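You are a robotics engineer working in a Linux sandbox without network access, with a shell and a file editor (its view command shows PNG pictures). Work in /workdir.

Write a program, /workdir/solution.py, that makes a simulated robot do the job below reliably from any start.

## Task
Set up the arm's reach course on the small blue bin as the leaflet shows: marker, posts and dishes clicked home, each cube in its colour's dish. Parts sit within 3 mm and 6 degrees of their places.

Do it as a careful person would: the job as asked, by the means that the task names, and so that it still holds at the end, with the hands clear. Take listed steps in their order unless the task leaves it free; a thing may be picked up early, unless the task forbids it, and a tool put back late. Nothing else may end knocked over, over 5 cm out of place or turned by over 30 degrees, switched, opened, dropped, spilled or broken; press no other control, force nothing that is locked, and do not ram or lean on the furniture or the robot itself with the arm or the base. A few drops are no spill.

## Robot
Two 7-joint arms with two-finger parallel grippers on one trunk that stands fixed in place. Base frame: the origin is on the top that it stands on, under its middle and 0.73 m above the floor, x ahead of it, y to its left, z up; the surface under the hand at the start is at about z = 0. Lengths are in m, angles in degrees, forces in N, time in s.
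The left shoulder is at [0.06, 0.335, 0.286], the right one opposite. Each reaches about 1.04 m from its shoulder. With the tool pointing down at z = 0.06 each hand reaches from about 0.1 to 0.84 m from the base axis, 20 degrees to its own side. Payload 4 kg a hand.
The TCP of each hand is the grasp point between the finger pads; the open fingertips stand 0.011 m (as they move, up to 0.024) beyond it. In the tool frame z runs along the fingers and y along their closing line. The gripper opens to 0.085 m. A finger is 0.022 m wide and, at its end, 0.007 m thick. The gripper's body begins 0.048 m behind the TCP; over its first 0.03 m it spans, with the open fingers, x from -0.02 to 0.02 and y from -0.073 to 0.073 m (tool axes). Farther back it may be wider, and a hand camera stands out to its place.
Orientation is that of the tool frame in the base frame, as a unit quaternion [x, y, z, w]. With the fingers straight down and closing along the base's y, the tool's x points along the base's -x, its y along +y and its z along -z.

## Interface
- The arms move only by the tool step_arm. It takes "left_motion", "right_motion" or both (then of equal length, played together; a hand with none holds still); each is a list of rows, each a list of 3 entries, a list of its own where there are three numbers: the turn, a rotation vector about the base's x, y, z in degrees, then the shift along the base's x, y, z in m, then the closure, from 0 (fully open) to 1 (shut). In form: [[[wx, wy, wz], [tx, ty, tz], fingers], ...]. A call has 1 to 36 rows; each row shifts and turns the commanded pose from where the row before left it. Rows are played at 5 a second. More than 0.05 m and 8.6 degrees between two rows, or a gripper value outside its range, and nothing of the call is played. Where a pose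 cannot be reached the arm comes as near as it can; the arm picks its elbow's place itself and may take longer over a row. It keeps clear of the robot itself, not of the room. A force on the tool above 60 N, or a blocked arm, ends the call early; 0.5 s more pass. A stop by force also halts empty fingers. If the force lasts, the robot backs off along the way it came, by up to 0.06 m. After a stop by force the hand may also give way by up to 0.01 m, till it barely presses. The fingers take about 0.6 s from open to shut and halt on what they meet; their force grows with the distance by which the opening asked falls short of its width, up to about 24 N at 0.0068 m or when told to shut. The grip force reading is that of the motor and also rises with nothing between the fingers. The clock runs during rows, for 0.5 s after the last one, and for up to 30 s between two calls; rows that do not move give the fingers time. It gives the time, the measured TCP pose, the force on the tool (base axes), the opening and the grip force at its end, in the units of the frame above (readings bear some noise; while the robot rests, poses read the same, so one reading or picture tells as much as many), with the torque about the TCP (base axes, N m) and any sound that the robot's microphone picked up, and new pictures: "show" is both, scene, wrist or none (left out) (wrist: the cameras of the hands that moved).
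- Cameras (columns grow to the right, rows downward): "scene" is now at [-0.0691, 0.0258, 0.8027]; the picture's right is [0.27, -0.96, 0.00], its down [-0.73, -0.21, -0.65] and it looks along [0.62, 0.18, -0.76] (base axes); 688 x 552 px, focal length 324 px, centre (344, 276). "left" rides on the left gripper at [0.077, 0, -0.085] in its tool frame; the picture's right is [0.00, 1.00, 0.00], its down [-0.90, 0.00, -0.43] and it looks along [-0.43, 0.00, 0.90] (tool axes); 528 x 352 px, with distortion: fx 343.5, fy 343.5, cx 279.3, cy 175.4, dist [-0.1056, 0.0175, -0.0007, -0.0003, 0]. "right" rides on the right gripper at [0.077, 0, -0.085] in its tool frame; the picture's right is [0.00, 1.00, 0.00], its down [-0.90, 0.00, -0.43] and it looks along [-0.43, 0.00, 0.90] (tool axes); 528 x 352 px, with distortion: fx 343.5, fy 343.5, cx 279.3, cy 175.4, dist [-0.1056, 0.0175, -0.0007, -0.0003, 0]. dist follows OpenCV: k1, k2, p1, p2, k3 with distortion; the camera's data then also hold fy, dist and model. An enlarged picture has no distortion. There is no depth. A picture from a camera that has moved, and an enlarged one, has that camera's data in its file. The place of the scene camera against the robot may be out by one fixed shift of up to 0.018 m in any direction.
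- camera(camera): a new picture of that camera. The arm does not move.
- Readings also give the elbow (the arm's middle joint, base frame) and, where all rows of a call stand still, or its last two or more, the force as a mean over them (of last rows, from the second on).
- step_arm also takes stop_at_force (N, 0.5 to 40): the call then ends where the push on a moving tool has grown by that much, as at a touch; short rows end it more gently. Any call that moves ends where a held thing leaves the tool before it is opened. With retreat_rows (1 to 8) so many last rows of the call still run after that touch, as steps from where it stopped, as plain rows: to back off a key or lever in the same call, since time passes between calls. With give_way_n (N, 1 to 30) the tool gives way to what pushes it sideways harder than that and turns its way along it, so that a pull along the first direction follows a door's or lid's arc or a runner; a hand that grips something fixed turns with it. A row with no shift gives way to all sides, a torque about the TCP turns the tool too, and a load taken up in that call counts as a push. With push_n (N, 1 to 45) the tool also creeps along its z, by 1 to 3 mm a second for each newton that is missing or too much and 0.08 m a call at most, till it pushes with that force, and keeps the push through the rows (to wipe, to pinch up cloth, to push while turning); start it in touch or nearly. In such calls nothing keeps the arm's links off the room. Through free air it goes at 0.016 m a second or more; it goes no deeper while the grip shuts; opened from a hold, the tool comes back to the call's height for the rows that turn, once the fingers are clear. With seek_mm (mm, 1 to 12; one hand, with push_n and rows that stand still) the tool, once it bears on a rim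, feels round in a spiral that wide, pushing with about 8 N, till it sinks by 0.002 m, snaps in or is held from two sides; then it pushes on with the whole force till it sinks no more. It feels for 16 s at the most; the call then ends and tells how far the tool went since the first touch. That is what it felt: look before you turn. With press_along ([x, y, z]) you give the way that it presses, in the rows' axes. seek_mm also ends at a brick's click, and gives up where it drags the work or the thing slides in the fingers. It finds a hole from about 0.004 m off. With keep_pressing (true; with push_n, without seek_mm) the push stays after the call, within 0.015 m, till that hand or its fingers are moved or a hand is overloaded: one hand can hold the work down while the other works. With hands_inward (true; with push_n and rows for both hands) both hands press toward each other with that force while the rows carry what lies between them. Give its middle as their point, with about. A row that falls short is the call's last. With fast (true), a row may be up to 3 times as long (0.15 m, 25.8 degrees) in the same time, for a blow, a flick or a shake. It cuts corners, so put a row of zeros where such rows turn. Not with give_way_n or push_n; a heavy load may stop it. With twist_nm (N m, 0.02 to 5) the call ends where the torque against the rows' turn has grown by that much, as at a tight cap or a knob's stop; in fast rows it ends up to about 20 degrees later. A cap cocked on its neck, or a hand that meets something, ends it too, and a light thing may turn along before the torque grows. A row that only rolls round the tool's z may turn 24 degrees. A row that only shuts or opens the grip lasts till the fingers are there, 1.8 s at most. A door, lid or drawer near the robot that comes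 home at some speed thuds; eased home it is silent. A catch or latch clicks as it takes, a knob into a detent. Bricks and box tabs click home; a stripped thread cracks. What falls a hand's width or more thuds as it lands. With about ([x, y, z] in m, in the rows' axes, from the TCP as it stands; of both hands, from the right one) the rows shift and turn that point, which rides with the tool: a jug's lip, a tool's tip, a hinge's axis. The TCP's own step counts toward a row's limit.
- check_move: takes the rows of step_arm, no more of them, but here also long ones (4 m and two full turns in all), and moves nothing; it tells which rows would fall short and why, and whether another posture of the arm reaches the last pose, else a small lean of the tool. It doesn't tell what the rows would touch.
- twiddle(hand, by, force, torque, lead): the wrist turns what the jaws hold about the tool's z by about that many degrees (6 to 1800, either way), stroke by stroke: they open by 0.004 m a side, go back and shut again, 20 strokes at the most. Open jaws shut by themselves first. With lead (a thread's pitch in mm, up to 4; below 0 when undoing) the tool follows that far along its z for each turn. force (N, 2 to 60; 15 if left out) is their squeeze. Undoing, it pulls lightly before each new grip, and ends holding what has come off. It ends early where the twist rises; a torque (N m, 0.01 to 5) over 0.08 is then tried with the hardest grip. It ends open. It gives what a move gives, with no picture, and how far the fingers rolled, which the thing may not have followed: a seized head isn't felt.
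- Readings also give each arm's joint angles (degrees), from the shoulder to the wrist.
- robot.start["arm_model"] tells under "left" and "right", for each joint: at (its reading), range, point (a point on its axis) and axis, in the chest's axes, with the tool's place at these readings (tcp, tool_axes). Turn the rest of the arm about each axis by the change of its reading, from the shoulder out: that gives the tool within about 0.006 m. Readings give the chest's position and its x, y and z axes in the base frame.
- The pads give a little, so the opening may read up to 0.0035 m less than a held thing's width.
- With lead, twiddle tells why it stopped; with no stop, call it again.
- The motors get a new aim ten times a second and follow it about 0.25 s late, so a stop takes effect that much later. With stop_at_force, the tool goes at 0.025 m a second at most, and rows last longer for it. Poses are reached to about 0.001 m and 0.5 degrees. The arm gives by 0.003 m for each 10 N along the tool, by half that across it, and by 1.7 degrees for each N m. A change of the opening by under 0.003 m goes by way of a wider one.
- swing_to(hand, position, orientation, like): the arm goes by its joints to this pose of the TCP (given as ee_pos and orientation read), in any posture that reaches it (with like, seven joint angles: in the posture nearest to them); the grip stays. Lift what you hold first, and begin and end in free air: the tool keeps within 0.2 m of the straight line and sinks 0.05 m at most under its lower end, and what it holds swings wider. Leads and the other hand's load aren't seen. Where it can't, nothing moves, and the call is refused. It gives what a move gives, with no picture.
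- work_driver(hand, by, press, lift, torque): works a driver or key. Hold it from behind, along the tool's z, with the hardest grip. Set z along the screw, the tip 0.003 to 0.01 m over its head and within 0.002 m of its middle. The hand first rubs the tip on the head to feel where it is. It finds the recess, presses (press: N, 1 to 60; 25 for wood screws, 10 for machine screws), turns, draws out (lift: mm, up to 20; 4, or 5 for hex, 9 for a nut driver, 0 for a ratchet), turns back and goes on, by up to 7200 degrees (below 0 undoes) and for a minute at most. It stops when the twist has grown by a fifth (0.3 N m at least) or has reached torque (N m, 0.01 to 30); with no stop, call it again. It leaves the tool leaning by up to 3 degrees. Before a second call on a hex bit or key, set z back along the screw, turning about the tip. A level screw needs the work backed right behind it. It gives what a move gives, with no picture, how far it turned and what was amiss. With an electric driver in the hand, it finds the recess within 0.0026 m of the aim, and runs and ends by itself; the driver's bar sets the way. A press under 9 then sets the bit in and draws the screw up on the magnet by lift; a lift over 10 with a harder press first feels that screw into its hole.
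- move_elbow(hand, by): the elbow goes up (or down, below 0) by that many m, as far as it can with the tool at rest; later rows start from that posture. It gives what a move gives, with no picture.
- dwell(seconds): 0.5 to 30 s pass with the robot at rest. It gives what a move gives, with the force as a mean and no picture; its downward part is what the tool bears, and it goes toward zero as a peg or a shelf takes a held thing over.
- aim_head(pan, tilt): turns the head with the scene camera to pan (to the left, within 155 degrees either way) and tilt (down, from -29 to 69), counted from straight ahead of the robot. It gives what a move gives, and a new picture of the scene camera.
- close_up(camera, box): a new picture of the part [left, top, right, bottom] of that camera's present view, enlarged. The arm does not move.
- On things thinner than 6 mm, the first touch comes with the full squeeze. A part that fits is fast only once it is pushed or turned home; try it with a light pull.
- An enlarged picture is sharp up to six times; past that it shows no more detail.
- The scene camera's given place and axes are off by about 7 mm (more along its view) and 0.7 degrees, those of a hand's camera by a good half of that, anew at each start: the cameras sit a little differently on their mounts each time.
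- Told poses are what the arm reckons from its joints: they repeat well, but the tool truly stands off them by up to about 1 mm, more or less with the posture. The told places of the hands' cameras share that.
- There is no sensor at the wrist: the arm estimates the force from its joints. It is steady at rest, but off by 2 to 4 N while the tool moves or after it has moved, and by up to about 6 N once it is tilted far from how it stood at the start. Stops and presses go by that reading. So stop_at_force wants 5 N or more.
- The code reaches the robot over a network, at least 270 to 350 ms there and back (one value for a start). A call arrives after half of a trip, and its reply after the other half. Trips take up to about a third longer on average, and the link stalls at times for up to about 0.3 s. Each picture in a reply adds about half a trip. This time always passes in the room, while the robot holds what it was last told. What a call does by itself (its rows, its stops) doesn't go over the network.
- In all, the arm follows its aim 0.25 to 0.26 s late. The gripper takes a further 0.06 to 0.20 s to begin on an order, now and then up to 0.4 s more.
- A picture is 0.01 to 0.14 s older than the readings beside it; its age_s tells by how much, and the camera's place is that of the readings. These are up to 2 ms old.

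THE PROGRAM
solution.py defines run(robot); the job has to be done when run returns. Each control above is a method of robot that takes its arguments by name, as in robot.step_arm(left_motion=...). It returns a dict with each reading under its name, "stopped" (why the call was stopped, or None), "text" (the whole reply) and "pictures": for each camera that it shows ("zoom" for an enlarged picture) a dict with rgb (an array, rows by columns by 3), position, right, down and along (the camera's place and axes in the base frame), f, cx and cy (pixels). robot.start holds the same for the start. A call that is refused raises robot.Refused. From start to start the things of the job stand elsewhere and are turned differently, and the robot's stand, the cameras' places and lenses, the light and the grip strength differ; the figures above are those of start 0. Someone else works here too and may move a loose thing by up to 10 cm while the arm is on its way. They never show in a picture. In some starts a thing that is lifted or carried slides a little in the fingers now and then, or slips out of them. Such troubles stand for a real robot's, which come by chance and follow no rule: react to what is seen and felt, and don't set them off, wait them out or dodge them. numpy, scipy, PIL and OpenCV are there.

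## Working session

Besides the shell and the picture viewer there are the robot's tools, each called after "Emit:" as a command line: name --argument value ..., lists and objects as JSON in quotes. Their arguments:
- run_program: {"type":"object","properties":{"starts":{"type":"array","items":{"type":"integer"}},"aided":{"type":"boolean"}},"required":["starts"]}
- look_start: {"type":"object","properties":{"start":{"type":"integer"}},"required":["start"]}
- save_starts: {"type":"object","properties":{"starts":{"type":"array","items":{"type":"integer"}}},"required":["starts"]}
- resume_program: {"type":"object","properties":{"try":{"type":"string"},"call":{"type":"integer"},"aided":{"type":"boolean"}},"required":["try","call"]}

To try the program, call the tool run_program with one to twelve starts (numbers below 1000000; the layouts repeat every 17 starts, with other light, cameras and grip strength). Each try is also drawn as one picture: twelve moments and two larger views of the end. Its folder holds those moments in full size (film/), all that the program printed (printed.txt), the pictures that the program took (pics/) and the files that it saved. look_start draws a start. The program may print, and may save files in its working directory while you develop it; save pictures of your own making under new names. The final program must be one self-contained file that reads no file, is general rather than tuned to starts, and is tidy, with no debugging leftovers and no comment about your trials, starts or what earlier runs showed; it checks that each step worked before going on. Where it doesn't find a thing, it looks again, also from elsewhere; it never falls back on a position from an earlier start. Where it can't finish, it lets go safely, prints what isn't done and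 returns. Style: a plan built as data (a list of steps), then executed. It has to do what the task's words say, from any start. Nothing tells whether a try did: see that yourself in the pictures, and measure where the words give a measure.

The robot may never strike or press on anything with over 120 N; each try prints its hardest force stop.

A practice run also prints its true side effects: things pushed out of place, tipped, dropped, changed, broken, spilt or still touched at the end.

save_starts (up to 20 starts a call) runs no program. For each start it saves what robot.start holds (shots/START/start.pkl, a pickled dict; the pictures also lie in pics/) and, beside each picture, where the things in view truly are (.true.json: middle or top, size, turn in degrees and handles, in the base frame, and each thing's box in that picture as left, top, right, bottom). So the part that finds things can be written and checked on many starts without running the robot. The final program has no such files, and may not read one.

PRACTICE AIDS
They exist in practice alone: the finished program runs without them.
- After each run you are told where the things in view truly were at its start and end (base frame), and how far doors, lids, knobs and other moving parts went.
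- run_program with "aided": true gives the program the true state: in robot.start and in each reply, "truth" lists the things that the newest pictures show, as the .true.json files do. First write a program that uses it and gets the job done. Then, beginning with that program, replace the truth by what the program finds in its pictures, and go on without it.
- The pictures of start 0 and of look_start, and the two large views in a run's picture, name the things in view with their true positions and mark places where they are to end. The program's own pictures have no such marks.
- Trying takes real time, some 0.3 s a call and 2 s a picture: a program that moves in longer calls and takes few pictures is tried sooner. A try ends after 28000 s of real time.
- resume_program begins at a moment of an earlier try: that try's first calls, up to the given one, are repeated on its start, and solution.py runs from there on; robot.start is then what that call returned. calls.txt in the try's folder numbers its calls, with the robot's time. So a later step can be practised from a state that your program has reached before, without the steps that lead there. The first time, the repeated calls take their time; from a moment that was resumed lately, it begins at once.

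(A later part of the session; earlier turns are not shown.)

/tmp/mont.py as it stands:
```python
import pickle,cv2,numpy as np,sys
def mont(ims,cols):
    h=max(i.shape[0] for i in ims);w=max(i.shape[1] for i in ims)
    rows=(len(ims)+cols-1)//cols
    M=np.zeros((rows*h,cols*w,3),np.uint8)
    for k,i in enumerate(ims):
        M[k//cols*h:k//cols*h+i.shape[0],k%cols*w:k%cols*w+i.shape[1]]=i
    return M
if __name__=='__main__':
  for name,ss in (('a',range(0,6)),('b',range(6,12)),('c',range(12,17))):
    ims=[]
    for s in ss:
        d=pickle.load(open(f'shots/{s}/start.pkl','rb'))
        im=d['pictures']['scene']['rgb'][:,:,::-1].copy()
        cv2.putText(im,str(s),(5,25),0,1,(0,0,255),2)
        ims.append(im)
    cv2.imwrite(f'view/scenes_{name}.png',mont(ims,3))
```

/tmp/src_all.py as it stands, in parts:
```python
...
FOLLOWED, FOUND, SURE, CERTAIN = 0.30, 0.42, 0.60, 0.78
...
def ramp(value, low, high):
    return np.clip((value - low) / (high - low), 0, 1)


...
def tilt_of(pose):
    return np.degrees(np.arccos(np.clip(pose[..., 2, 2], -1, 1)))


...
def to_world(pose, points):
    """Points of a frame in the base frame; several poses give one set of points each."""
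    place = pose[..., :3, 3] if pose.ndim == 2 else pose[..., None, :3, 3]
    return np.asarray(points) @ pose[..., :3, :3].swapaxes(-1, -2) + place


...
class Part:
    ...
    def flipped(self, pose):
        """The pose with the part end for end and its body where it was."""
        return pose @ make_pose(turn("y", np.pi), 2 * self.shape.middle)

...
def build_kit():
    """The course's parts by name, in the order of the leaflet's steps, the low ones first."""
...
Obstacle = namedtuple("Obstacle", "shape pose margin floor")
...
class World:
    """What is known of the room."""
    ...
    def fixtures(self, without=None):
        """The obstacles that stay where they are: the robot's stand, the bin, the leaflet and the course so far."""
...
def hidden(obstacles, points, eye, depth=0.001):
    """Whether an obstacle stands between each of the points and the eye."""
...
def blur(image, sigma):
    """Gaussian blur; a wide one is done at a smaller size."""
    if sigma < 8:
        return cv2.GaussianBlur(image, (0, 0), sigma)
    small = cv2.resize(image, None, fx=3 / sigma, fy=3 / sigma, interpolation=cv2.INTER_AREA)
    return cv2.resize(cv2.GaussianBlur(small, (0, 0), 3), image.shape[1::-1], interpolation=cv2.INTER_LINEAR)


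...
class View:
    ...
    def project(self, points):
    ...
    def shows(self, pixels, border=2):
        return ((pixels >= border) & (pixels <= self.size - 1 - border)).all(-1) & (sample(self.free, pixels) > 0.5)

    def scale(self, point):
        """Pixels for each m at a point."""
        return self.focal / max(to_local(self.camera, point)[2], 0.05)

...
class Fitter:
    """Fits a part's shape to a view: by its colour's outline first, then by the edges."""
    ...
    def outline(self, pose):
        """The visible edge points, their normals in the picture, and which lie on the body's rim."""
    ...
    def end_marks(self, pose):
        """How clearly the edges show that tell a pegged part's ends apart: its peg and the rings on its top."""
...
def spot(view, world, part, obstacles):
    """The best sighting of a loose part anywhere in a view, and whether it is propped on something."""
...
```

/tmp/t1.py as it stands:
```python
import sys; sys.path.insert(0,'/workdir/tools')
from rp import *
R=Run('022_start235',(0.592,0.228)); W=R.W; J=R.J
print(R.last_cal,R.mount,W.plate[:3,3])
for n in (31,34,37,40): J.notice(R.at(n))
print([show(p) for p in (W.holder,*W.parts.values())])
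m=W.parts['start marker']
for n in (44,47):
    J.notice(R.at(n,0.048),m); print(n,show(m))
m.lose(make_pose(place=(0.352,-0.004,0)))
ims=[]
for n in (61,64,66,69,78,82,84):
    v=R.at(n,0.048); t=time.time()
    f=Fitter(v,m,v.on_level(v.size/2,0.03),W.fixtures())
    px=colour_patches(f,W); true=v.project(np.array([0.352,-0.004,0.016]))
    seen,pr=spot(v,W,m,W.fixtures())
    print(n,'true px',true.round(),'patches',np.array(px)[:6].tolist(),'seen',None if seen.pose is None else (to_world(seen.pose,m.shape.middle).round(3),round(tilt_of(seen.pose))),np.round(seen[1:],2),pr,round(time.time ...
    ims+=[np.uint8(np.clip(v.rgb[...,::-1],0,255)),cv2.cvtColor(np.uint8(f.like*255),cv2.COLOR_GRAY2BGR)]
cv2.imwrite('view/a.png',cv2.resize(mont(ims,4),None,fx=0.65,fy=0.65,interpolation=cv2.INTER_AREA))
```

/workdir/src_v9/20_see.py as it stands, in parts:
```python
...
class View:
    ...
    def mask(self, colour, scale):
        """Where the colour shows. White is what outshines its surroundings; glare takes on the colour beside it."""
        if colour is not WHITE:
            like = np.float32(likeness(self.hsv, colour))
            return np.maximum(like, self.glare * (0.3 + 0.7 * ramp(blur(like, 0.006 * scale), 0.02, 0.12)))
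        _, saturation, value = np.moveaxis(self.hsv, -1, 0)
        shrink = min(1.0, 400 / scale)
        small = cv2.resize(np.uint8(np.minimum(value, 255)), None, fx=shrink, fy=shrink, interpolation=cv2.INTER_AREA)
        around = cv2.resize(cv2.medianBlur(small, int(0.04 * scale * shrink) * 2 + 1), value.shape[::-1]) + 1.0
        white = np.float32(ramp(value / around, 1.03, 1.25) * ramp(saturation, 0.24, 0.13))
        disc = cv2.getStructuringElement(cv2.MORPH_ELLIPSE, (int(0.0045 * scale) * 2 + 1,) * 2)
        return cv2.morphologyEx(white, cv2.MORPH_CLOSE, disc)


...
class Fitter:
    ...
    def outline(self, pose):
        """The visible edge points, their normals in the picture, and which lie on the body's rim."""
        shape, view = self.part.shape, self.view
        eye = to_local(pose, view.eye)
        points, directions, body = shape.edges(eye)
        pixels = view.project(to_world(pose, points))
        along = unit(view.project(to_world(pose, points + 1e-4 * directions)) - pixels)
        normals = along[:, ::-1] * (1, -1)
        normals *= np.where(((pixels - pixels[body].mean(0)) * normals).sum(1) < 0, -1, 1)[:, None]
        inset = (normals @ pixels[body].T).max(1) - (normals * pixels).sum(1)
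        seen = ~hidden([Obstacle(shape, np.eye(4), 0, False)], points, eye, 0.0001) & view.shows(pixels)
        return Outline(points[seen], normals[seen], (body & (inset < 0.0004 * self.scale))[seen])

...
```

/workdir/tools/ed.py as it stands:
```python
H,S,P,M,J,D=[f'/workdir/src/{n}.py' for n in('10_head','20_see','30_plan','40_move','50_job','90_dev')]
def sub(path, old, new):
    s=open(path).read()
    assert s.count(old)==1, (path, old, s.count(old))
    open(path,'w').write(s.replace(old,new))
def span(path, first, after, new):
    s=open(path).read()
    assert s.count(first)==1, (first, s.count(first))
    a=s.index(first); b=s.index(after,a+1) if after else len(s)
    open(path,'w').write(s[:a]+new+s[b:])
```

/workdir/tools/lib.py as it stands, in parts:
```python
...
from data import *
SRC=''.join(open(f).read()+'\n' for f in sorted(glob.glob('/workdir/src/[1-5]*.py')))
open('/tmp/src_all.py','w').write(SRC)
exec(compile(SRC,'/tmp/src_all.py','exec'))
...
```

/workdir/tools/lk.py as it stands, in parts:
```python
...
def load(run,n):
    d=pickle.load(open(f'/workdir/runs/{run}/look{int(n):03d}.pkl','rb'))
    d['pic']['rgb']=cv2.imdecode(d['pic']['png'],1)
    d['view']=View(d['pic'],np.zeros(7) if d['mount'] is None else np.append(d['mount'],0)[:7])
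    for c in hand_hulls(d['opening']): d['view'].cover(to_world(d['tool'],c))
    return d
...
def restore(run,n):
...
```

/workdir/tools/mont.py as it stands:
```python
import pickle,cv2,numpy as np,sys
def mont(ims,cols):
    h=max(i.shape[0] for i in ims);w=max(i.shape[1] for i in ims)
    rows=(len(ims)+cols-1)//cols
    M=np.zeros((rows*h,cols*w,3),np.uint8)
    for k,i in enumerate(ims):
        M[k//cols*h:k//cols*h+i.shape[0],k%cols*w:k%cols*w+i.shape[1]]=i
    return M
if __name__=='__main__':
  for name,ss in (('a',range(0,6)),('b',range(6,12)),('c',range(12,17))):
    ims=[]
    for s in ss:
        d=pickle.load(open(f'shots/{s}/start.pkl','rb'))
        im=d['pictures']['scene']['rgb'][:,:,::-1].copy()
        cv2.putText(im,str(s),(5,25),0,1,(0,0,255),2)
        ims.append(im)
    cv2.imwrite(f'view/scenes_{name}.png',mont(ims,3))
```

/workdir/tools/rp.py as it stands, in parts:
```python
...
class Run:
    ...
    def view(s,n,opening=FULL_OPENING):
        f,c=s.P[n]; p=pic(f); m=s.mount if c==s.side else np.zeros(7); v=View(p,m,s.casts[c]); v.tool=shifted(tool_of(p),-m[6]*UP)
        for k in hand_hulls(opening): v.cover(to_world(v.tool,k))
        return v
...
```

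View /workdir/view/a.png

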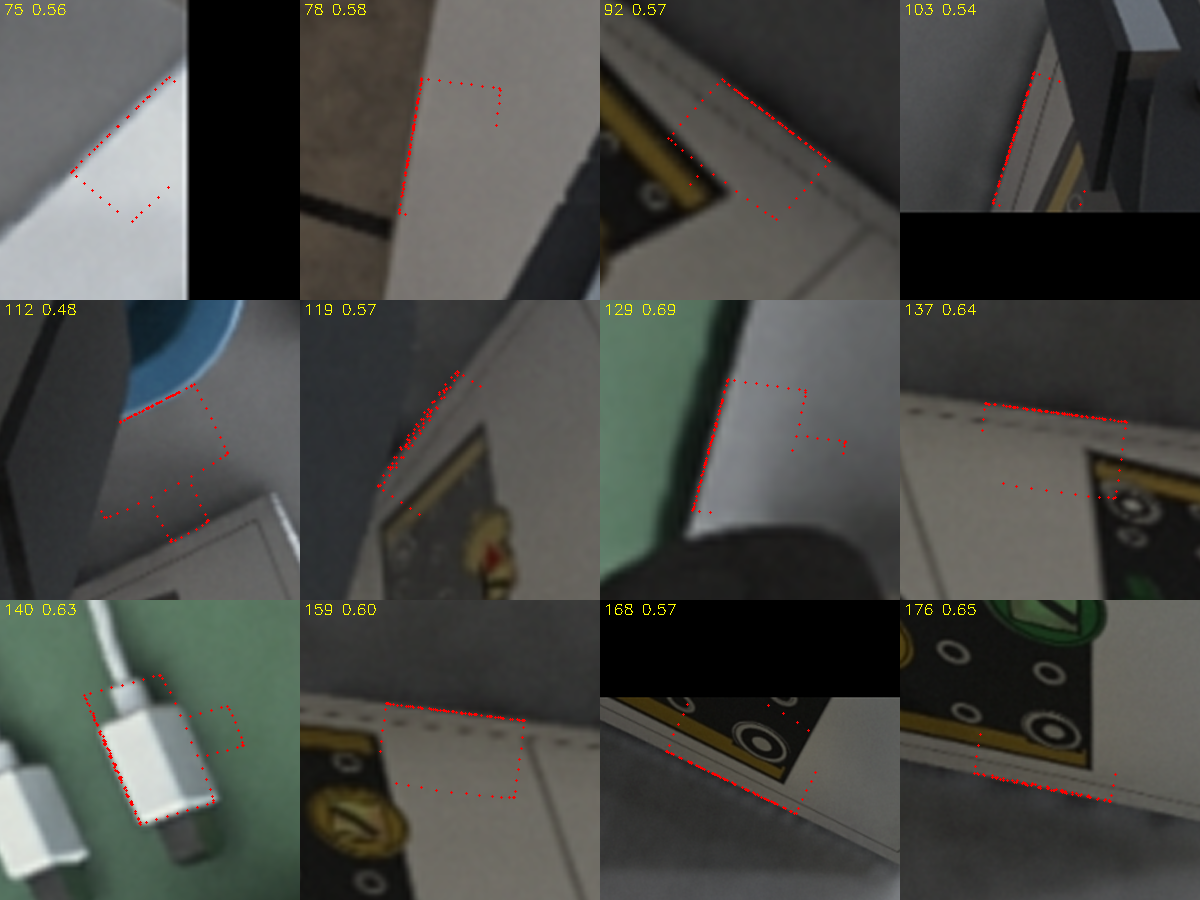

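```bash
cd /workdir; cat tools/data.py tools/t_fp.py tools/fp.sh tools/t_spot2.py tools/t_why.py | head -150; ls runs | tr '\n' ' '; ls runs/017_start56 | head; ls shots | tr '\n' ' '; df -h . | tail -1
```

```text
import pickle,json,glob,os,numpy as np,cv2
def layout(s):
    th={}
    fs=glob.glob(f'/workdir/shots/{s%17}/pics/*.true.json')
    for f in fs:
        for t in json.load(open(f))['things']: th[(t['name'],tuple(np.round(t['centre'],2)))]=t
    return list(th.values())
def hand_pics():
    for s in range(17):
        d=pickle.load(open(f'/workdir/shots/{s}/start.pkl','rb'))
        for c in('left','right'):
            yield f's{s}{c}',d['pictures'][c],json.load(open(f'/workdir/shots/{s}/pics/000_{c}.true.json'))['things']
    for f in sorted(glob.glob('/workdir/runs/008_*/v?.pkl')):
        p,t=pickle.load(open(f,'rb')); yield f[14:],p,t
import sys; sys.path.insert(0,'/workdir/tools')
from lib import *
tiles=[]
def tile(v,part,seen,label,N=140):
    m=to_world(seen.pose,part.shape.middle); u=v.project(m); sc=v.scale(m); k=N/(0.11*sc)
    M=np.array([[k,0,N/2-k*u[0]],[0,k,N/2-k*u[1]]])
    im=cv2.warpAffine(np.uint8(np.clip(v.rgb[:,:,::-1]*1.2,0,255)),M,(N,N),flags=cv2.INTER_CUBIC)
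    o=Fitter(v,part,m).outline(seen.pose)
    for q in v.project(to_world(seen.pose,o.points)):
        q=M@[*q,1]
        if 0<=q[0]<N and 0<=q[1]<N: im[int(q[1]),int(q[0])]=(255,255,0)
    cv2.putText(im,label,(1,10),0,0.38,(0,0,255),1)
    return im
if __name__=='__main__':
  good=[];bad=[]
  for nm,p,T in hand_pics():
    if not any(a in nm for a in sys.argv[2:]): continue
    s=int(nm.split('start')[1].split('/')[0]) if 'start' in nm else int(nm[1:].replace('left','').replace('right',''))
    A=layout(s)+list(T)
    W=World(build_kit()); pl=[t for t in A if t['name']=='peg plate'][0]
    W.plate=level_pose(*pl['centre'][:2],PLATE_TOP,np.radians(pl['yaw']))
    v=View(p)
    for t in A:
        if 'leaflet' in t['name']:
            W.leaflet=level_pose(*t['centre'][:2],0,np.radians(t['yaw']))@make_pose(place=(0,-0.0965,0))
    for part in [W.holder]+list(W.parts.values()):
        s_=spot(v,W,part,W.fixtures(part))
        if s_.score>0.25:
            m=to_world(s_.pose,[0,0,part.shape.height/2]); c=truth_of(A,part)
            e=min([np.linalg.norm(m-t['centre']) for t in c]+[1])
            if part is W.holder:
                if s_.score>0.4: part.pose=s_.pose
                continue
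            (bad if e>0.013 else good).append((s_.score,tile(v,part,s_,'%s %d%s %s'%(''.join(w[:2] for w in part.name.split()),100*s_.score,' L' if tilt_of(s_.pose)>20 else '',nm[-9:-4] if 'pkl' in nm else nm))))
  pickle.dump((good,bad),open(sys.argv[1],'wb'))
cd /workdir; export OMP_NUM_THREADS=1
python3 tools/t_fp.py /tmp/a.pk start22 start20 s14 s10 & python3 tools/t_fp.py /tmp/b.pk start19 start24 start25; wait
python3 - <<'F'
import pickle,numpy as np,cv2
g,b=[sum((pickle.load(open(f,'rb'))[k] for f in('/tmp/a.pk','/tmp/b.pk')),[]) for k in(0,1)]
g.sort(key=lambda x:x[0]); b.sort(key=lambda x:-x[0])
print(len(g),'good pct',np.percentile([x[0] for x in g],[5,10,25,50,75]).round(2),len(b),'bad',np.round([x[0] for x in b[:30]],2))
pad=lambda l,n:[x[1] for x in l[:n]]+[np.zeros((140,140,3),np.uint8)]*(n-len(l[:n]))
T=pad(b,30)+pad(g,20)
cv2.imwrite('view/a.png',np.vstack([np.hstack(T[i:i+10]) for i in range(0,50,10)]))
F
import sys; sys.path.insert(0,'/workdir/tools')
from lk import *
from collections import defaultdict
def views(run):
    if run.startswith('008'):
        for f in sorted(glob.glob(f'/workdir/runs/{run}/v?.pkl')):
            p,t=pickle.load(open(f,'rb')); yield f[-6:-4],p,t,None,0.085,None
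    else:
        for f in sorted(glob.glob(f'/workdir/runs/{run}/look*.pkl'))[:17]:
            d=pickle.load(open(f,'rb')); d['pic']['rgb']=cv2.imdecode(d['pic']['png'],1)
            if d['mount'] is not None and not d['held']: yield f[-7:-4],d['pic'],d['truth'],d['mount'],d.get('opening',0.085),d['tool']
for run in sys.argv[1:]:
    s=int(run.split('start')[1]); res=defaultdict(list); casts=[]; t0=time.time(); nv=0
    for nm,p,T,mount,op,tool in views(run):
        nv+=1; A=layout(s)+list(T); W=World(build_kit()); pl=[t for t in A if t['name']=='peg plate'][0]
        W.plate=level_pose(*pl['centre'][:2],PLATE_TOP,np.radians(pl['yaw']))
        for t in A:
            if 'leaflet' in t['name']: W.leaflet=level_pose(*t['centre'][:2],0,np.radians(t['yaw']))@make_pose(place=(0,-0.0965,0))
        casts.append(grey_balance(p['rgb'])); v=View(p,np.zeros(6) if mount is None else mount,np.median(casts,0))
        if tool is None: tool=v.told@np.linalg.inv(make_pose(CAMERA_AXES,CAMERA_PLACE))
        for c in hand_hulls(op): v.cover(to_world(tool,c))
        for part in [W.holder]+list(W.parts.values()):
            s_=spot(v,W,part,W.fixtures(part))
            if s_.score>FOUND:
                if part is W.holder: part.pose=s_.pose; continue
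                m=to_world(s_.pose,[0,0,part.shape.height/2]); c=truth_of(A,part); t=min(c,key=lambda t:np.linalg.norm(m-t['centre'])) if c else None
                ok=t is not None and np.linalg.norm(m-t['centre'])<0.016
                res[(part.kind,*np.round(t['centre'][:2],2)) if ok else ('FALSE',nm,part.name,*m.round(2))].append((part.name[0],int(100*s_.score)))
    print(run,'%.1fs/view'%((time.time()-t0)/max(nv,1)),'found',sum(k[0]!='FALSE' for k in res),'best',sorted(max(x[1] for x in r) for k,r in res.items() if k[0]!='FALSE')[:4])
    for k,r in res.items():
        if k[0]=='FALSE' or len({x[0] for x in r})>1: print('    ',*k,r)
import sys; sys.path.insert(0,'/workdir/tools')
from lib import *
class R: Refused=KeyError
def setup(s,upto=None):
    d=pickle.load(open(f'/workdir/shots/{s}/start.pkl','rb')); r=R(); r.start=d
    J=Job(r); W=J.world; H=J.hands; A=layout(s); W.stay_high=False
    g=lambda n:[t for t in A if n in t['name']]
    pl=g('peg plate')[0]; W.plate=level_pose(*pl['centre'][:2],PLATE_TOP,np.radians(pl['yaw']))
    if g('leaflet'): t=g('leaflet')[0]; W.leaflet=level_pose(*t['centre'][:2],0,np.radians(t['yaw']))@make_pose(place=(0,-0.0965,0))
    elif s==3: W.leaflet=level_pose(-0.11,0.10,0,np.radians(90))
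    else: W.leaflet=W.plate@make_pose(place=(0,0.30,-PLATE_TOP))
    if g('holder'): t=g('holder')[0]; W.holder.pose=level_pose(*t['centre'][:2],0,np.radians(t['yaw']))
    pool={k:g('target '+k) for k in('dish','cube')}
    for p in W.parts.values():
        c=(pool[p.kind] and [pool[p.kind].pop()]) if p.kind in pool else truth_of(A,p)
        if not c: continue
        t=c[0]; Rm=turn('z',np.radians(t['yaw']))@turn('y',np.radians(t['tilt']))
        p.pose=make_pose(Rm,np.array(t['centre'])-Rm@[0,0,p.shape.height/2]); p.score=1; W.table_spots.append(p.middle)
    for a in H.arms: H.state={**H.state,a.side+'_joint angles':np.degrees(a.inverse(a.parking[None])[0][0])}
    H.arm.calibrated=True; H.select(H.arm)
    for p in W.parts.values():
        if p.name==upto: break
        if upto: p.pose=W.goal(p); p.home=True
    return J,bool(g('leaflet'))
if __name__=='__main__':
  ims=[]
  for s,n in [(3,'yellow cube'),(3,'orange cube'),(8,'orange dish'),(10,'start marker'),(13,'green cube'),(14,'orange cube'),(16,'start marker'),(16,'pink cube'),(1,'start marker')]:
    J,k=setup(s,n); W=J.world; p=W.parts[n]
    x,y=np.meshgrid(np.arange(-.2,.2,.001),np.arange(.2,-.2,-.001)); im=np.zeros(x.shape+(3,),np.uint8)
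    for z in np.arange(0.005,0.3,0.01):
        pts=np.stack([x+p.middle[0],y+p.middle[1],0*x+z],-1)[::2,::2]
        m=cv2.resize(np.uint8(gap(W.obstacles()[1:],pts)<0),None,fx=2,fy=2,interpolation=0)>0
        im[m[:len(im),:len(im)]]=(90+z*550,120,255-z*800)
    picks=J.picks(p,p.pose,SQUARE_STYLES)
    print(s,n,p.middle.round(3),'leaflet known',k,'picks',[(q.arm.side[0],round(np.degrees(np.arctan2(q.grip[0,2],-q.grip[2,2]))),round(q.cost,1)) for q in picks[:6]])
    cv2.putText(im,f'{s} {n}',(5,15),0,0.5,(255,255,255)); ims.append(im[:400,:400])
  ims.append(ims[0]*0)
  cv2.imwrite('view/a.png',np.vstack([np.hstack(ims[:5]),np.hstack(ims[5:10])]))
002_start1 003_start0 004_start0 004_start13 004_start6 005_start14 006_start14 007_start0 008_start19 008_start20 008_start21 008_start22 008_start24 008_start25 009_start0 009_start12 009_start2 009_start6 010_start0 010_start1 010_start12 010_start6 011_start0 011_start35 011_start37 011_start44 012_start44 013_start30 013_start31 013_start42 013_start54 014_start33 014_start41 014_start48 014_start71 015_start36 015_start38 015_start39 015_start43 016_start27 016_start28 016_start32 016_start47 017_start50 017_start56 017_start57 017_start60 018_start103 018_start105 018_start110 018_start116 019_start26 019_start58 019_start64 019_start67 020_start204 020_start205 020_start206 020_start207 020_start209 020_start211 020_start212 020_start214 020_start215 020_start217 020_start218 020_start220 021_start0 021_start50 022_start207 022_start208 022_start210 022_start213 022_start216 022_start219 022_start222 022_start224 022_start226 022_start231 022_start235 022_start241 calls.txt
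film
film.png
log.txt
look001.pkl
look002.pkl
look003.pkl
look004.pkl
look005.pkl
look006.pkl
0 1 10 11 12 13 14 15 16 2 3 4 5 6 7 8 9 /dev/vda        252G  5.0G   77G   7% /
```

```bash
cd /workdir; sed -i "s#glob.glob('/workdir/src/\[1-5\]\*.py')#glob.glob('/workdir/'+os.environ.get('SRC','src')+'/[1-5]*.py')#; s#/tmp/src_all.py#/tmp/src_all_'+os.environ.get('SRC','src')+'.py#g" tools/lib.py; head -6 tools/lib.py
cat > /tmp/t5.py <<'EOF'
import sys; sys.path.insert(0,'/workdir/tools')
from lk import *
from collections import Counter
cases=[]
for run in sorted(os.listdir('/workdir/runs')):
    if not ('013'<=run[:3]<='019'): continue
    for f in sorted(glob.glob(f'/workdir/runs/{run}/look*.pkl')):
        d=pickle.load(open(f,'rb'))
        if d['mount'] is None or not d['truth'] or d['plate'] is None or not np.any(d['mount']): continue
        for name,(pose,score,home) in d['parts'].items():
            if home or name==d['held'] or name=='post holder' or name in d.get('seated',()): continue
            st=d.get('strayed',{}).get(name) is not None
            ts=[t for t in d['truth'] if t['name'].endswith(name.split()[1])]
            lying=name=='start marker' and ts and ts[0]['tilt']>20
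            if st or lying: cases.append((run,int(f[-7:-4]),name,st,bool(ts)))
print(len(cases),Counter((c[2].split()[1],c[4]) for c in cases))
pickle.dump(cases,open('/workdir/view/cases.pkl','wb'))
print(d['truth'][0])
EOF
OMP_NUM_THREADS=1 python3 /tmp/t5.py
```

```text
import sys,time,glob; sys.path.insert(0,'/workdir/tools')
from data import *
SRC=''.join(open(f).read()+'\n' for f in sorted(glob.glob('/workdir/'+os.environ.get('SRC','src')+'/[1-5]*.py')))
open('/tmp/src_all_'+os.environ.get('SRC','src')+'.py','w').write(SRC)
exec(compile(SRC,'/tmp/src_all_'+os.environ.get('SRC','src')+'.py','exec'))
def truth_of(T,part):
2048 Counter({('dish', True): 918, ('post', True): 860, ('cube', True): 150, ('marker', True): 120})
{'name': 'target cube', 'centre': [0.676, 0.341, 0.016], 'size': [0.031, 0.031, 0.031], 'yaw': 126.0, 'tilt': 0, 'foot_top_z': [0.0, 0.031]}
```

```bash
cd /workdir; cat > /tmp/e3.py <<'EOF'
import sys; sys.path.insert(0,'/workdir/tools')
from ed import *
sub(S, '''        """The visible edge points, their normals in the picture, and which lie on the body's rim."""
''', '''        """The visible edge points, their normals in the picture, and which lie on the body's rim.

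        Points that crowd together in the picture, as on a face seen edge-on, count once.
        """
''')
sub(S, '''        seen = ~hidden([Obstacle(shape, np.eye(4), 0, False)], points, eye, 0.0001) & view.shows(pixels)
''', '''        seen = np.flatnonzero(~hidden([Obstacle(shape, np.eye(4), 0, False)], points, eye, 0.0001) & view.shows(pixels))
        seen = seen[np.unique(np.round(pixels[seen] / (0.0022 * self.scale)) @ (1, 1e4), return_index=True)[1]]
''')
sub(S, '''        """Where the colour shows. White is what outshines its surroundings; glare takes on the colour beside it."""
''', '''        """Where the colour shows. Glare takes on the colour beside it.

        White is what outshines its surroundings, along with the black that is printed on it.
        """
''')
sub(S, '''        disc = cv2.getStructuringElement(''', '''        printed = ramp(value / around, 0.35, 0.25) * ramp(blur(white * self.free, 0.008 * scale), 0.02, 0.08)
        white = np.float32(np.maximum(white, printed * self.free))
        disc = cv2.getStructuringElement(''')
EOF
python3 /tmp/e3.py
cat > tools/t_bench.py <<'EOF'
"""t_bench.py out.pkl kinds n : spot on strayed parts of aided runs, present and with the true place ruled out"""
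import sys; sys.path.insert(0,'/workdir/tools')
from lk import *
cases=pickle.load(open('/workdir/view/cases.pkl','rb')); rng=np.random.default_rng(1); out=[]
for kind in sys.argv[2].split(','):
    cs=[c for c in cases if c[2].endswith(kind)]; k=0
    for i in rng.permutation(len(cs)):
        run,n,name,st,_=cs[i]; J,d=restore(run,n); W=J.world; p=W.parts[name]; v=d['view']
        T=[t for t in d['truth'] if t['name'].endswith(kind) and (kind!='post' or abs(max(t['size'])-p.shape.height)<0.006)]
        homes=[to_world(q.pose,[0,0,q.shape.height/2]) for q in W.parts.values() if q is not p and q.kind==kind and q.pose is not None and q.score>SURE]
        T=[t for t in T if all(np.linalg.norm(h-t['centre'])>0.015 for h in homes) and v.shows(v.project(np.array(t['centre'])))]
        if not T: continue
        p.last_place=np.zeros(3); row=dict(run=run,n=n,name=name,tilt=T[0]['tilt'])
        for absent in (0,1):
            p.ruled_out=[np.array(t['centre']) for t in T]*absent
            s,pr=spot(v,W,p,W.fixtures(without=p))
            if s.pose is None: row[absent]=(0,1,None,False); continue
            m=to_world(s.pose,[0,0,p.shape.height/2]); t=min(T,key=lambda t:np.linalg.norm(m-t['centre']))
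            onray=np.linalg.norm(v.project(m)-v.project(np.array(t['centre'])))/v.scale(m)
            row[absent]=(s.score,np.linalg.norm(m-t['centre']),s.pose,pr,onray,abs(tilt_of(s.pose)-t['tilt']))
        out.append(row); k+=1
        if k>=int(sys.argv[3]): break
pickle.dump(out,open(sys.argv[1],'wb'))
EOF
cat > tools/t_bench_sum.py <<'EOF'
import sys,pickle,numpy as np
for kind in ('marker','post','dish','cube'):
  for f in sys.argv[1:]:
    R=[r for r in pickle.load(open(f,'rb')) if r['name'].endswith(kind)]
    if not R: continue
    good=[r[0][0] for r in R if r[0][1]<0.007]; bad=[r[0][0] for r in R if r[0][1]>=0.007 and r[0][0]>0.42]
    fp=[r[1][0] for r in R if r[1][0]>0 and r[1][4]>0.025]
    print(kind,f,len(R),'right>.42:',sum(g>.42 for g in good),'>.6:',sum(g>.6 for g in good),'pct',np.percentile(good,[10,25,50,75]).round(2),'wrong',np.sort(bad)[::-1].round(2)[:8],'absent fp',np.sort(fp)[::-1].round(2)[:8])
EOF
export OMP_NUM_THREADS=1; (SRC=src_v9 python3 tools/t_bench.py /tmp/b_old.pkl marker,post,dish 40 &  python3 tools/t_bench.py /tmp/b_new.pkl marker,post,dish 40; wait); python3 tools/t_bench_sum.py /tmp/b_old.pkl /tmp/b_new.pkl
```

```text
marker /tmp/b_old.pkl 40 right>.42: 29 >.6: 27 pct [0.64 0.73 0.77 0.82] wrong [0.77 0.77 0.74 0.73 0.7  0.63 0.57 0.53] absent fp [0.59 0.56 0.56 0.54 0.54 0.54 0.54 0.52]
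marker /tmp/b_new.pkl 40 right>.42: 32 >.6: 30 pct [0.66 0.72 0.77 0.82] wrong [0.82 0.75 0.71 0.68 0.62] absent fp [0.55 0.55 0.5  0.45 0.43 0.4  0.4  0.34]
post /tmp/b_old.pkl 40 right>.42: 29 >.6: 28 pct [0.67 0.7  0.74 0.79] wrong [0.88 0.86 0.83 0.78 0.77 0.69 0.67 0.6 ] absent fp [0.15 0.11 0.08]
post /tmp/b_new.pkl 40 right>.42: 30 >.6: 29 pct [0.65 0.7  0.77 0.81] wrong [0.82 0.77 0.74 0.71 0.7  0.63 0.59 0.49] absent fp [0.14]
dish /tmp/b_old.pkl 40 right>.42: 20 >.6: 19 pct [0.69 0.72 0.79 0.9 ] wrong [] absent fp [0.32 0.3  0.16 0.15 0.14]
dish /tmp/b_new.pkl 40 right>.42: 20 >.6: 19 pct [0.67 0.71 0.79 0.91] wrong [] absent fp [0.29 0.26 0.12 0.09 0.09 0.09 0.04]
```

```bash
cd /workdir; cat > tools/t_bench_show.py <<'EOF'
import sys; sys.path.insert(0,'/workdir/tools')
from lk import *
def tile(v,p,pose,label,N=200,half=0.05):
    mid=to_world(pose,p.shape.middle); c=v.project(mid); z=N/2/(half*v.scale(mid)); M=np.array([[z,0,N/2-z*c[0]],[0,z,N/2-z*c[1]]])
    im=cv2.warpAffine(np.uint8(np.clip(v.rgb[...,::-1]*1.2,0,255)),M,(N,N),flags=cv2.INTER_CUBIC)
    for q in v.project(to_world(pose,Fitter(v,p,mid).outline(pose).points)): cv2.circle(im,tuple(np.int32(M@[*q,1])),1,(0,0,255),-1)
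    for k,l in enumerate(label.split('|')): cv2.putText(im,l,(3,12+13*k),0,0.42,(0,255,255),1)
    return im
if __name__=='__main__':
  ims=[]; kit=build_kit()
  for r in pickle.load(open(sys.argv[1],'rb')):
    for a in (0,1):
        s=r[a]
        if s[0]>0.4 and (s[1]>=0.007 if a==0 else s[4]>0.025):
            d=load(r['run'],r['n']); ims.append(tile(d['view'],kit[r['name']],s[2],f"{r['run'][:3]}_{r['run'][9:]} {r['n']} {'FP' if a else ''}|s{s[0]:.2f} e{s[1]*1000:.0f} t{tilt_of(s[2]):.0f}/{r['tilt']} {'P'*s[3]}"))
  cv2.imwrite('view/a.png',mont(ims,6))
EOF
OMP_NUM_THREADS=1 python3 tools/t_bench_show.py /tmp/b_new.pkl
```

```text
(no output)
```

View /workdir/view/a.png

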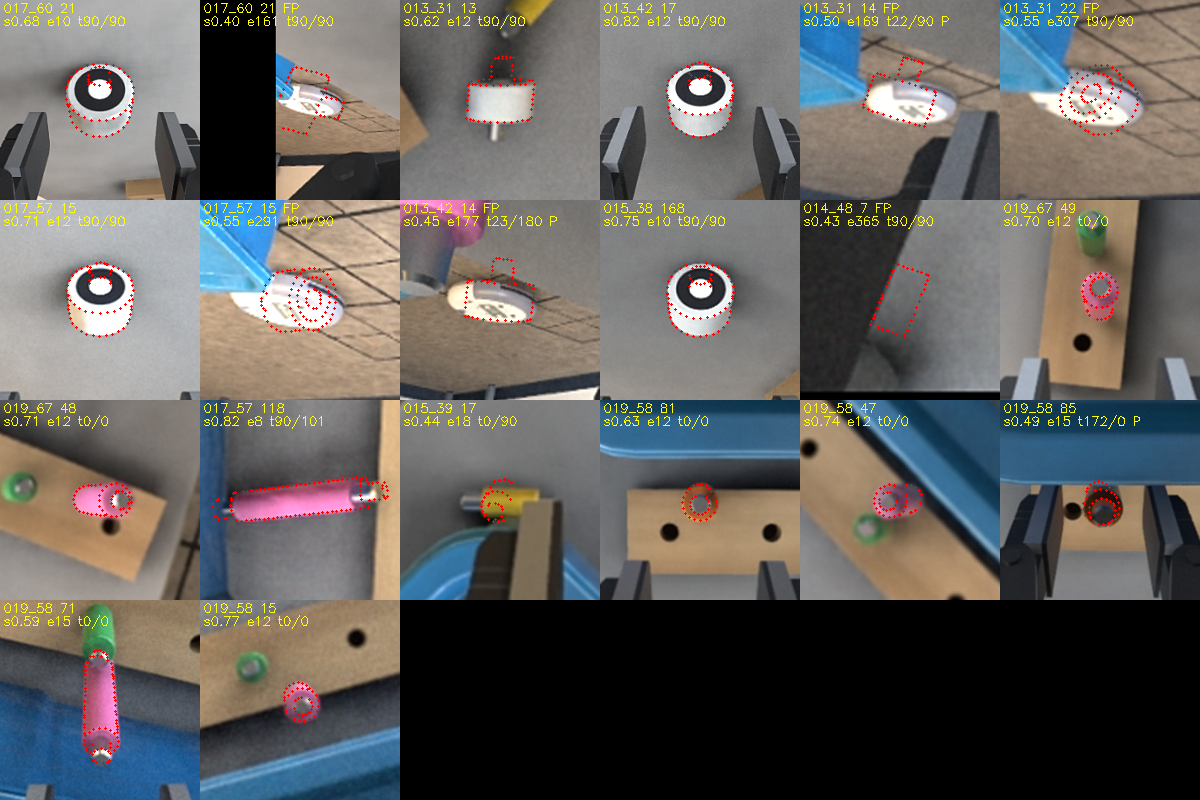

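```bash
cd /workdir; export OMP_NUM_THREADS=1; (python3 /tmp/t1.py | cut -c1-260 | tail -7; ) & python3 /tmp/t3.py > /tmp/o3.txt; wait; cat /tmp/o3.txt
```

```text
61 true px [274. 126.] patches [[210, 350], [275, 133], [327, 321], [318, 260], [459, 260], [53, 269]] seen (array([ 0.358, -0.004,  0.016]), 90) [0.69 1.   1.  ] False 1.0
64 true px [315. 167.] patches [[354, 351], [315, 164], [0, 211], [0, 309]] seen (array([ 0.358, -0.003,  0.016]), 90) [0.67 1.   1.  ] False 4.5
66 true px [183. 154.] patches [[179, 152], [526, 232], [0, 308], [396, 218], [0, 37]] seen (array([ 0.358, -0.004,  0.016]), 90) [0.69 1.   1.  ] False 1.9
69 true px [286. 341.] patches [[0, 225], [281, 350], [526, 79], [153, 172]] seen (array([ 0.358, -0.   ,  0.016]), 90) [0.71 1.   1.  ] False 1.4
78 true px [299. 267.] patches [[498, 0], [296, 272], [110, 238], [194, 319]] seen (array([ 0.358, -0.004,  0.016]), 90) [0.66 1.   1.  ] False 4.8
82 true px [295. 337.] patches [[290, 350], [0, 0], [97, 244], [488, 275]] seen (array([0.351, 0.003, 0.009]), 91) [0.55 1.   1.  ] True 3.5
84 true px [315. 167.] patches [[315, 164], [354, 351], [0, 211], [0, 309]] seen (array([ 0.359, -0.003,  0.016]), 90) [0.67 1.   1.  ] False 4.4
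[[ 0.    -0.117  0.993  0.337]
 [ 0.     0.993  0.117 -0.007]
 [-1.     0.     0.     0.016]
 [ 0.     0.     0.     1.   ]]
(0, 0) [0.69 1.   1.  ] [0.4 1.  0. ] [1.   0.07 0.  ]
(0.003, 0) [0.71 1.   1.  ] [0.5 1.1 0. ] [1.   0.07 0.  ]
(0, 0.003) [0.69 1.   1.  ] [0.4 1.1 0. ] [1.   0.07 0.  ]
(-0.004, 0) [0.65 1.   1.  ] [0.2 1.  0. ] [1.   0.08 0.  ]
(0, -0.006) [0.68 1.   1.  ] [0.4 1.2 0. ] [1.   0.07 0.  ]
(0, 0.01) [0.7 1.  1. ] [0.4 1.2 0. ] [1.   0.07 0.  ]
[ 17.  44.  99. 102. 102. 103. 104. 104. 104.  98.  40.  22.  25.  26.
  33.  88. 100. 105. 146. 235. 245. 246. 246. 245. 246. 246. 205. 141.]
64 [0.301 0.383 0.019] 111 [0.55 0.74 1.  ] True marks 0.41
75 [0.193 0.454 0.021] 132 [0.43 0.85 1.  ] True marks 0.27
78 [ 0.513 -0.136  0.024] 66 [0.44 1.   1.  ] True marks 0.35
84 [0.303 0.384 0.015] 112 [0.37 0.55 1.  ] True marks 0.28
96 [0.191 0.455 0.022] 132 [0.37 0.72 1.  ] True marks 0.34
99 [ 0.514 -0.136  0.022] 65 [0.39 0.94 1.  ] True marks 0.18
119 [0.358 0.414 0.016] 90 [0.37 0.7  1.  ] False marks 0.0
140 [0.997 0.643 0.018] 47 [0.61 1.   1.  ] False marks 0.19
159 [0.511 0.789 0.016] 90 [0.37 1.   1.  ] False marks 0.23
168 [0.527 0.656 0.021] 88 [0.37 0.63 1.  ] True marks 0.17
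```

```bash
cd /workdir; cat > /tmp/t6.py <<'EOF'
import sys; sys.path.insert(0,'/workdir/tools')
from lk import *
kit=build_kit(); m=kit['start marker']; good=[];bad=[]
for r in pickle.load(open('/tmp/b_new.pkl','rb')):
    if r['name']!='start marker': continue
    d=load(r['run'],r['n']); v=d['view']
    for a in (0,1):
        s=r[a]
        if s[0]>0.3:
            f=Fitter(v,m,to_world(s[2],m.shape.middle)); e=f.end_marks(s[2]); e2=f.end_marks(m.flipped(s[2]))
            (good if s[4]<0.02 else bad).append((round(max(e,e2),2),round(e,2),round(s[0],2),round(tilt_of(s[2])),round(v.scale(s[2][:3,3]))))
print(sorted(good)); print(sorted(bad))
# upright ones at the start
up=[]
for run in sorted(os.listdir('/workdir/runs')):
    if not ('013'<=run[:3]<='019'): continue
    for f in sorted(glob.glob(f'/workdir/runs/{run}/look*.pkl'))[5:12]:
        d=pickle.load(open(f,'rb'))
        if d['mount'] is None or not np.any(d['mount']) or d['held']: continue
        pose,score,home=d['parts']['start marker']
        if pose is None or home or score<0.6: continue
        v=load(run,int(f[-7:-4]))['view']; mid=to_world(pose,m.shape.middle)
        if not v.shows(v.project(mid),25) or np.linalg.norm(mid-v.eye)<0.25: continue
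        W=World(kit); W.plate=d['plate']
        if hidden(W.fixtures(),mid,v.eye): continue
        up.append((round(Fitter(v,m,mid).end_marks(pose),2),round(tilt_of(pose)),round(v.scale(mid))))
print(sorted(up))
EOF
OMP_NUM_THREADS=1 python3 /tmp/t6.py
```

```text
[(np.float64(0.27), np.float64(0.27), np.float64(0.8), 90, 892), (np.float64(0.35), np.float64(0.35), np.float64(0.8), 90, 893), (np.float64(0.38), np.float64(0.38), np.float64(0.83), 180, 2637), (np.float64(0.4), np.float64(0.4), np.float64(0.72), 90, 1797), (np.float64(0.44), np.float64(0.44), np.float64(0.81), 180, 2569), (np.float64(0.45), np.float64(0.2), np.float64(0.62), 90, 1039), (np.float64(0.45), np.float64(0.45), np.float64(0.64), 90, 880), (np.float64(0.47), np.float64(0.47), np.float64(0.72), 180, 1728), (np.float64(0.49), np.float64(0.49), np.float64(0.68), 90, 714), (np.float64(0.52), np.float64(0.35), np.float64(0.68), 90, 2693), (np.float64(0.52), np.float64(0.43), np.float64(0.82), 90, 2547), (np.float64(0.53), np.float64(0.53), np.float64(0.86), 180, 2334), (np.float64(0.57), np.float64(0.57), np.float64(0.86), 180, 2328), (np.float64(0.57), np.float64(0.57), np.float64(0.88), 180, 1596), (np.float64(0.57), np.float64(0.57), np.float64(0.89), 180, 1591), (np.float64(0.59), np.float64(0.59), np.float64(0.59), 90, 2148), (np.float64(0.6), np.float64(0.6), np.float64(0.69), 47, 1982), (np.float64(0.62), np.float64(0.62), np.float64(0.45), 47, 1971), (np.float64(0.63), np.float64(0.53), np.float64(0.71), 90, 1765), (np.float64(0.65), np.float64(0.38), np.float64(0.75), 90, 1780), (np.float64(0.65), np.float64(0.65), np.float64(0.71), 0, 2053), (np.float64(0.65), np.float64(0.65), np.float64(0.79), 47, 1684), (np.float64(0.67), np.float64(0.67), np.float64(0.76), 0, 2055), (np.float64(0.69), np.float64(0.69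), np.float64(0.75), 0, 2017), (np.float64(0.7), np.float64(0.7), np.float64(0.7), 0, 2045), (np.float64(0.7), np.float64(0.7), np.float64(0.77), 90, 1434), (np.float64(0.7), np.float64(0.7), np.float64(0.78), 0, 1843), (np.float64(0.71), np.float64(0.71), np.float64(0.78), 47, 688), (np.float64(0.72), np.float64(0.72), np.float64(0.76), 90, 1550), (np.float64(0.74), np.float64(0.74), np.float64(0.66), 47, 1418), (np.float64(0.74), np.float64(0.74), np.float64(0.96), 0, 1354), (np.float64(0.75), np.float64(0.75), np.float64(0.75), 47, 1426), (np.float64(0.75), np.float64(0.75), np.float64(0.81), 0, 1445), (np.float64(0.75), np.float64(0.75), np.float64(0.83), 0, 1461), (np.float64(0.76), np.float64(0.76), np.float64(0.77), 0, 1458), (np.float64(0.77), np.float64(0.77), np.float64(0.73), 90, 1503), (np.float64(0.77), np.float64(0.77), np.float64(0.86), 0, 1451)]
[(np.float64(0.1), np.float64(0.07), np.float64(0.32), 61, 1353), (np.float64(0.16), np.float64(0.16), np.float64(0.34), 66, 1398), (np.float64(0.18), np.float64(0.14), np.float64(0.45), 23, 1177), (np.float64(0.19), np.float64(0.19), np.float64(0.31), 47, 691), (np.float64(0.24), 0.0, np.float64(0.43), 90, 701), (np.float64(0.24), np.float64(0.24), np.float64(0.3), 90, 920), (np.float64(0.32), np.float64(0.32), np.float64(0.31), 102, 980), (np.float64(0.34), np.float64(0.34), np.float64(0.34), 101, 990), (np.float64(0.34), np.float64(0.34), np.float64(0.5), 22, 1037), (np.float64(0.35), np.float64(0.31), np.float64(0.55), 90, 984), (np.float64(0.37), np.float64(0.37), np.float64(0.4), 81, 1210), (np.float64(0.37), np.float64(0.37), np.float64(0.55), 90, 919), (np.float64(0.38), np.float64(0.38), np.float64(0.4), 90, 1654)]
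[(np.float64(0.57), 0, 887), (np.float64(0.72), 0, 880), (np.float64(0.75), 0, 887), (np.float64(0.75), 0, 967), (np.float64(0.75), 0, 1371), (np.float64(0.77), 0, 916)]
```

```bash
cd /workdir; cat tools/x_drop.py; cat tools/ed.py; grep -n "SURE\|credible\|failed_picks" src/[1-5]*.py
```

```text
# ---- stress: drop parts soon after they are lifted
_DR = np.random.default_rng(int(_time.time() * 1000) % 100000); _dropped = set()
DROP_P = {"marker": 0.7, "post": 0.6, "dish": 0.7, "cube": 0.3}
@_wrap(Hands, "withdraw")
def _(old, self):
    old(self); part = self.held
    if part is None or part.name in _dropped or part.seated: return
    _dropped.add(part.name)
    if _DR.random() > DROP_P[part.kind]: return
    a = _DR.uniform(0, 2 * np.pi); ax = _DR.uniform(0, 2 * np.pi); w = _DR.uniform(0, 7)
    row = lambda c, k=1: [[k * w * np.cos(ax), k * w * np.sin(ax), 0], [k * 0.012 * np.cos(a), k * 0.012 * np.sin(a), 0.015 if k == 1 else 0], c]
    rows = [row(1), row(1), row(0.1), row(0.1), row(0.1, 0), row(0.1, 0), row(0.1, -1), row(0.1, -1), row(1, -1), row(1, -1)] + [row(1, 0)] * 4
    r = self.robot.step_arm(**{self.arm.side + "_motion": rows}); _J["calls"] += 1
    _log("!! DROP", part.name, r.get("heard"), r.get("stopped"))
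    self.state = {**self.state, **r}; self.closure = 1.0
    self.step(self.still())
H,S,P,M,J,D=[f'/workdir/src/{n}.py' for n in('10_head','20_see','30_plan','40_move','50_job','90_dev')]
def sub(path, old, new):
    s=open(path).read()
    assert s.count(old)==1, (path, old, s.count(old))
    open(path,'w').write(s.replace(old,new))
def span(path, first, after, new):
    s=open(path).read()
    assert s.count(first)==1, (first, s.count(first))
    a=s.index(first); b=s.index(after,a+1) if after else len(s)
    open(path,'w').write(s[:a]+new+s[b:])
src/10_head.py:77:FOLLOWED, FOUND, SURE, CERTAIN = 0.30, 0.42, 0.60, 0.78
src/10_head.py:250:        self.failed_picks = []
src/10_head.py:267:    def credible(self):
src/10_head.py:270:        return self.score > SURE or near
src/30_plan.py:291:    for failed in part.failed_picks:
src/50_job.py:126:            if views == 0 or all(part.score > SURE for part in wanted):
src/50_job.py:144:            known = min(part.score, max(fits[part] + 0.07, SURE)) if part is target else part.score
src/50_job.py:145:            if known < (0.9 if target is None else CERTAIN if part is target else SURE) and not part.seated:
src/50_job.py:150:                        key=lambda part: (part.seated, max(fits.get(part, 0), SURE), part.score))
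src/50_job.py:154:        world.table_spots += [part.middle for part in placed if part.score > SURE]
src/50_job.py:171:        elif share > plain and part.credible:
src/50_job.py:172:            part.lose(part.pose, still_in_the_way=part.score > SURE)
src/50_job.py:226:        if part.score > SURE:
src/50_job.py:255:        for move in self.picks(part, part.pose, shoves) if part.score > SURE else ():
src/50_job.py:284:            part.failed_picks.append(move.pick)
src/50_job.py:288:                part.failed_picks.pop()
src/50_job.py:298:            part.failed_picks.clear()
src/50_job.py:320:        before, faint, view = part.pose, part.score <= SURE, self.hands.look()
src/50_job.py:324:        if not part.credible:
src/50_job.py:463:            if seen.score > SURE:
src/50_job.py:506:        return (part.seated and self.measure(part, view, least=SURE if part.kind == "cube" else FOUND)
```

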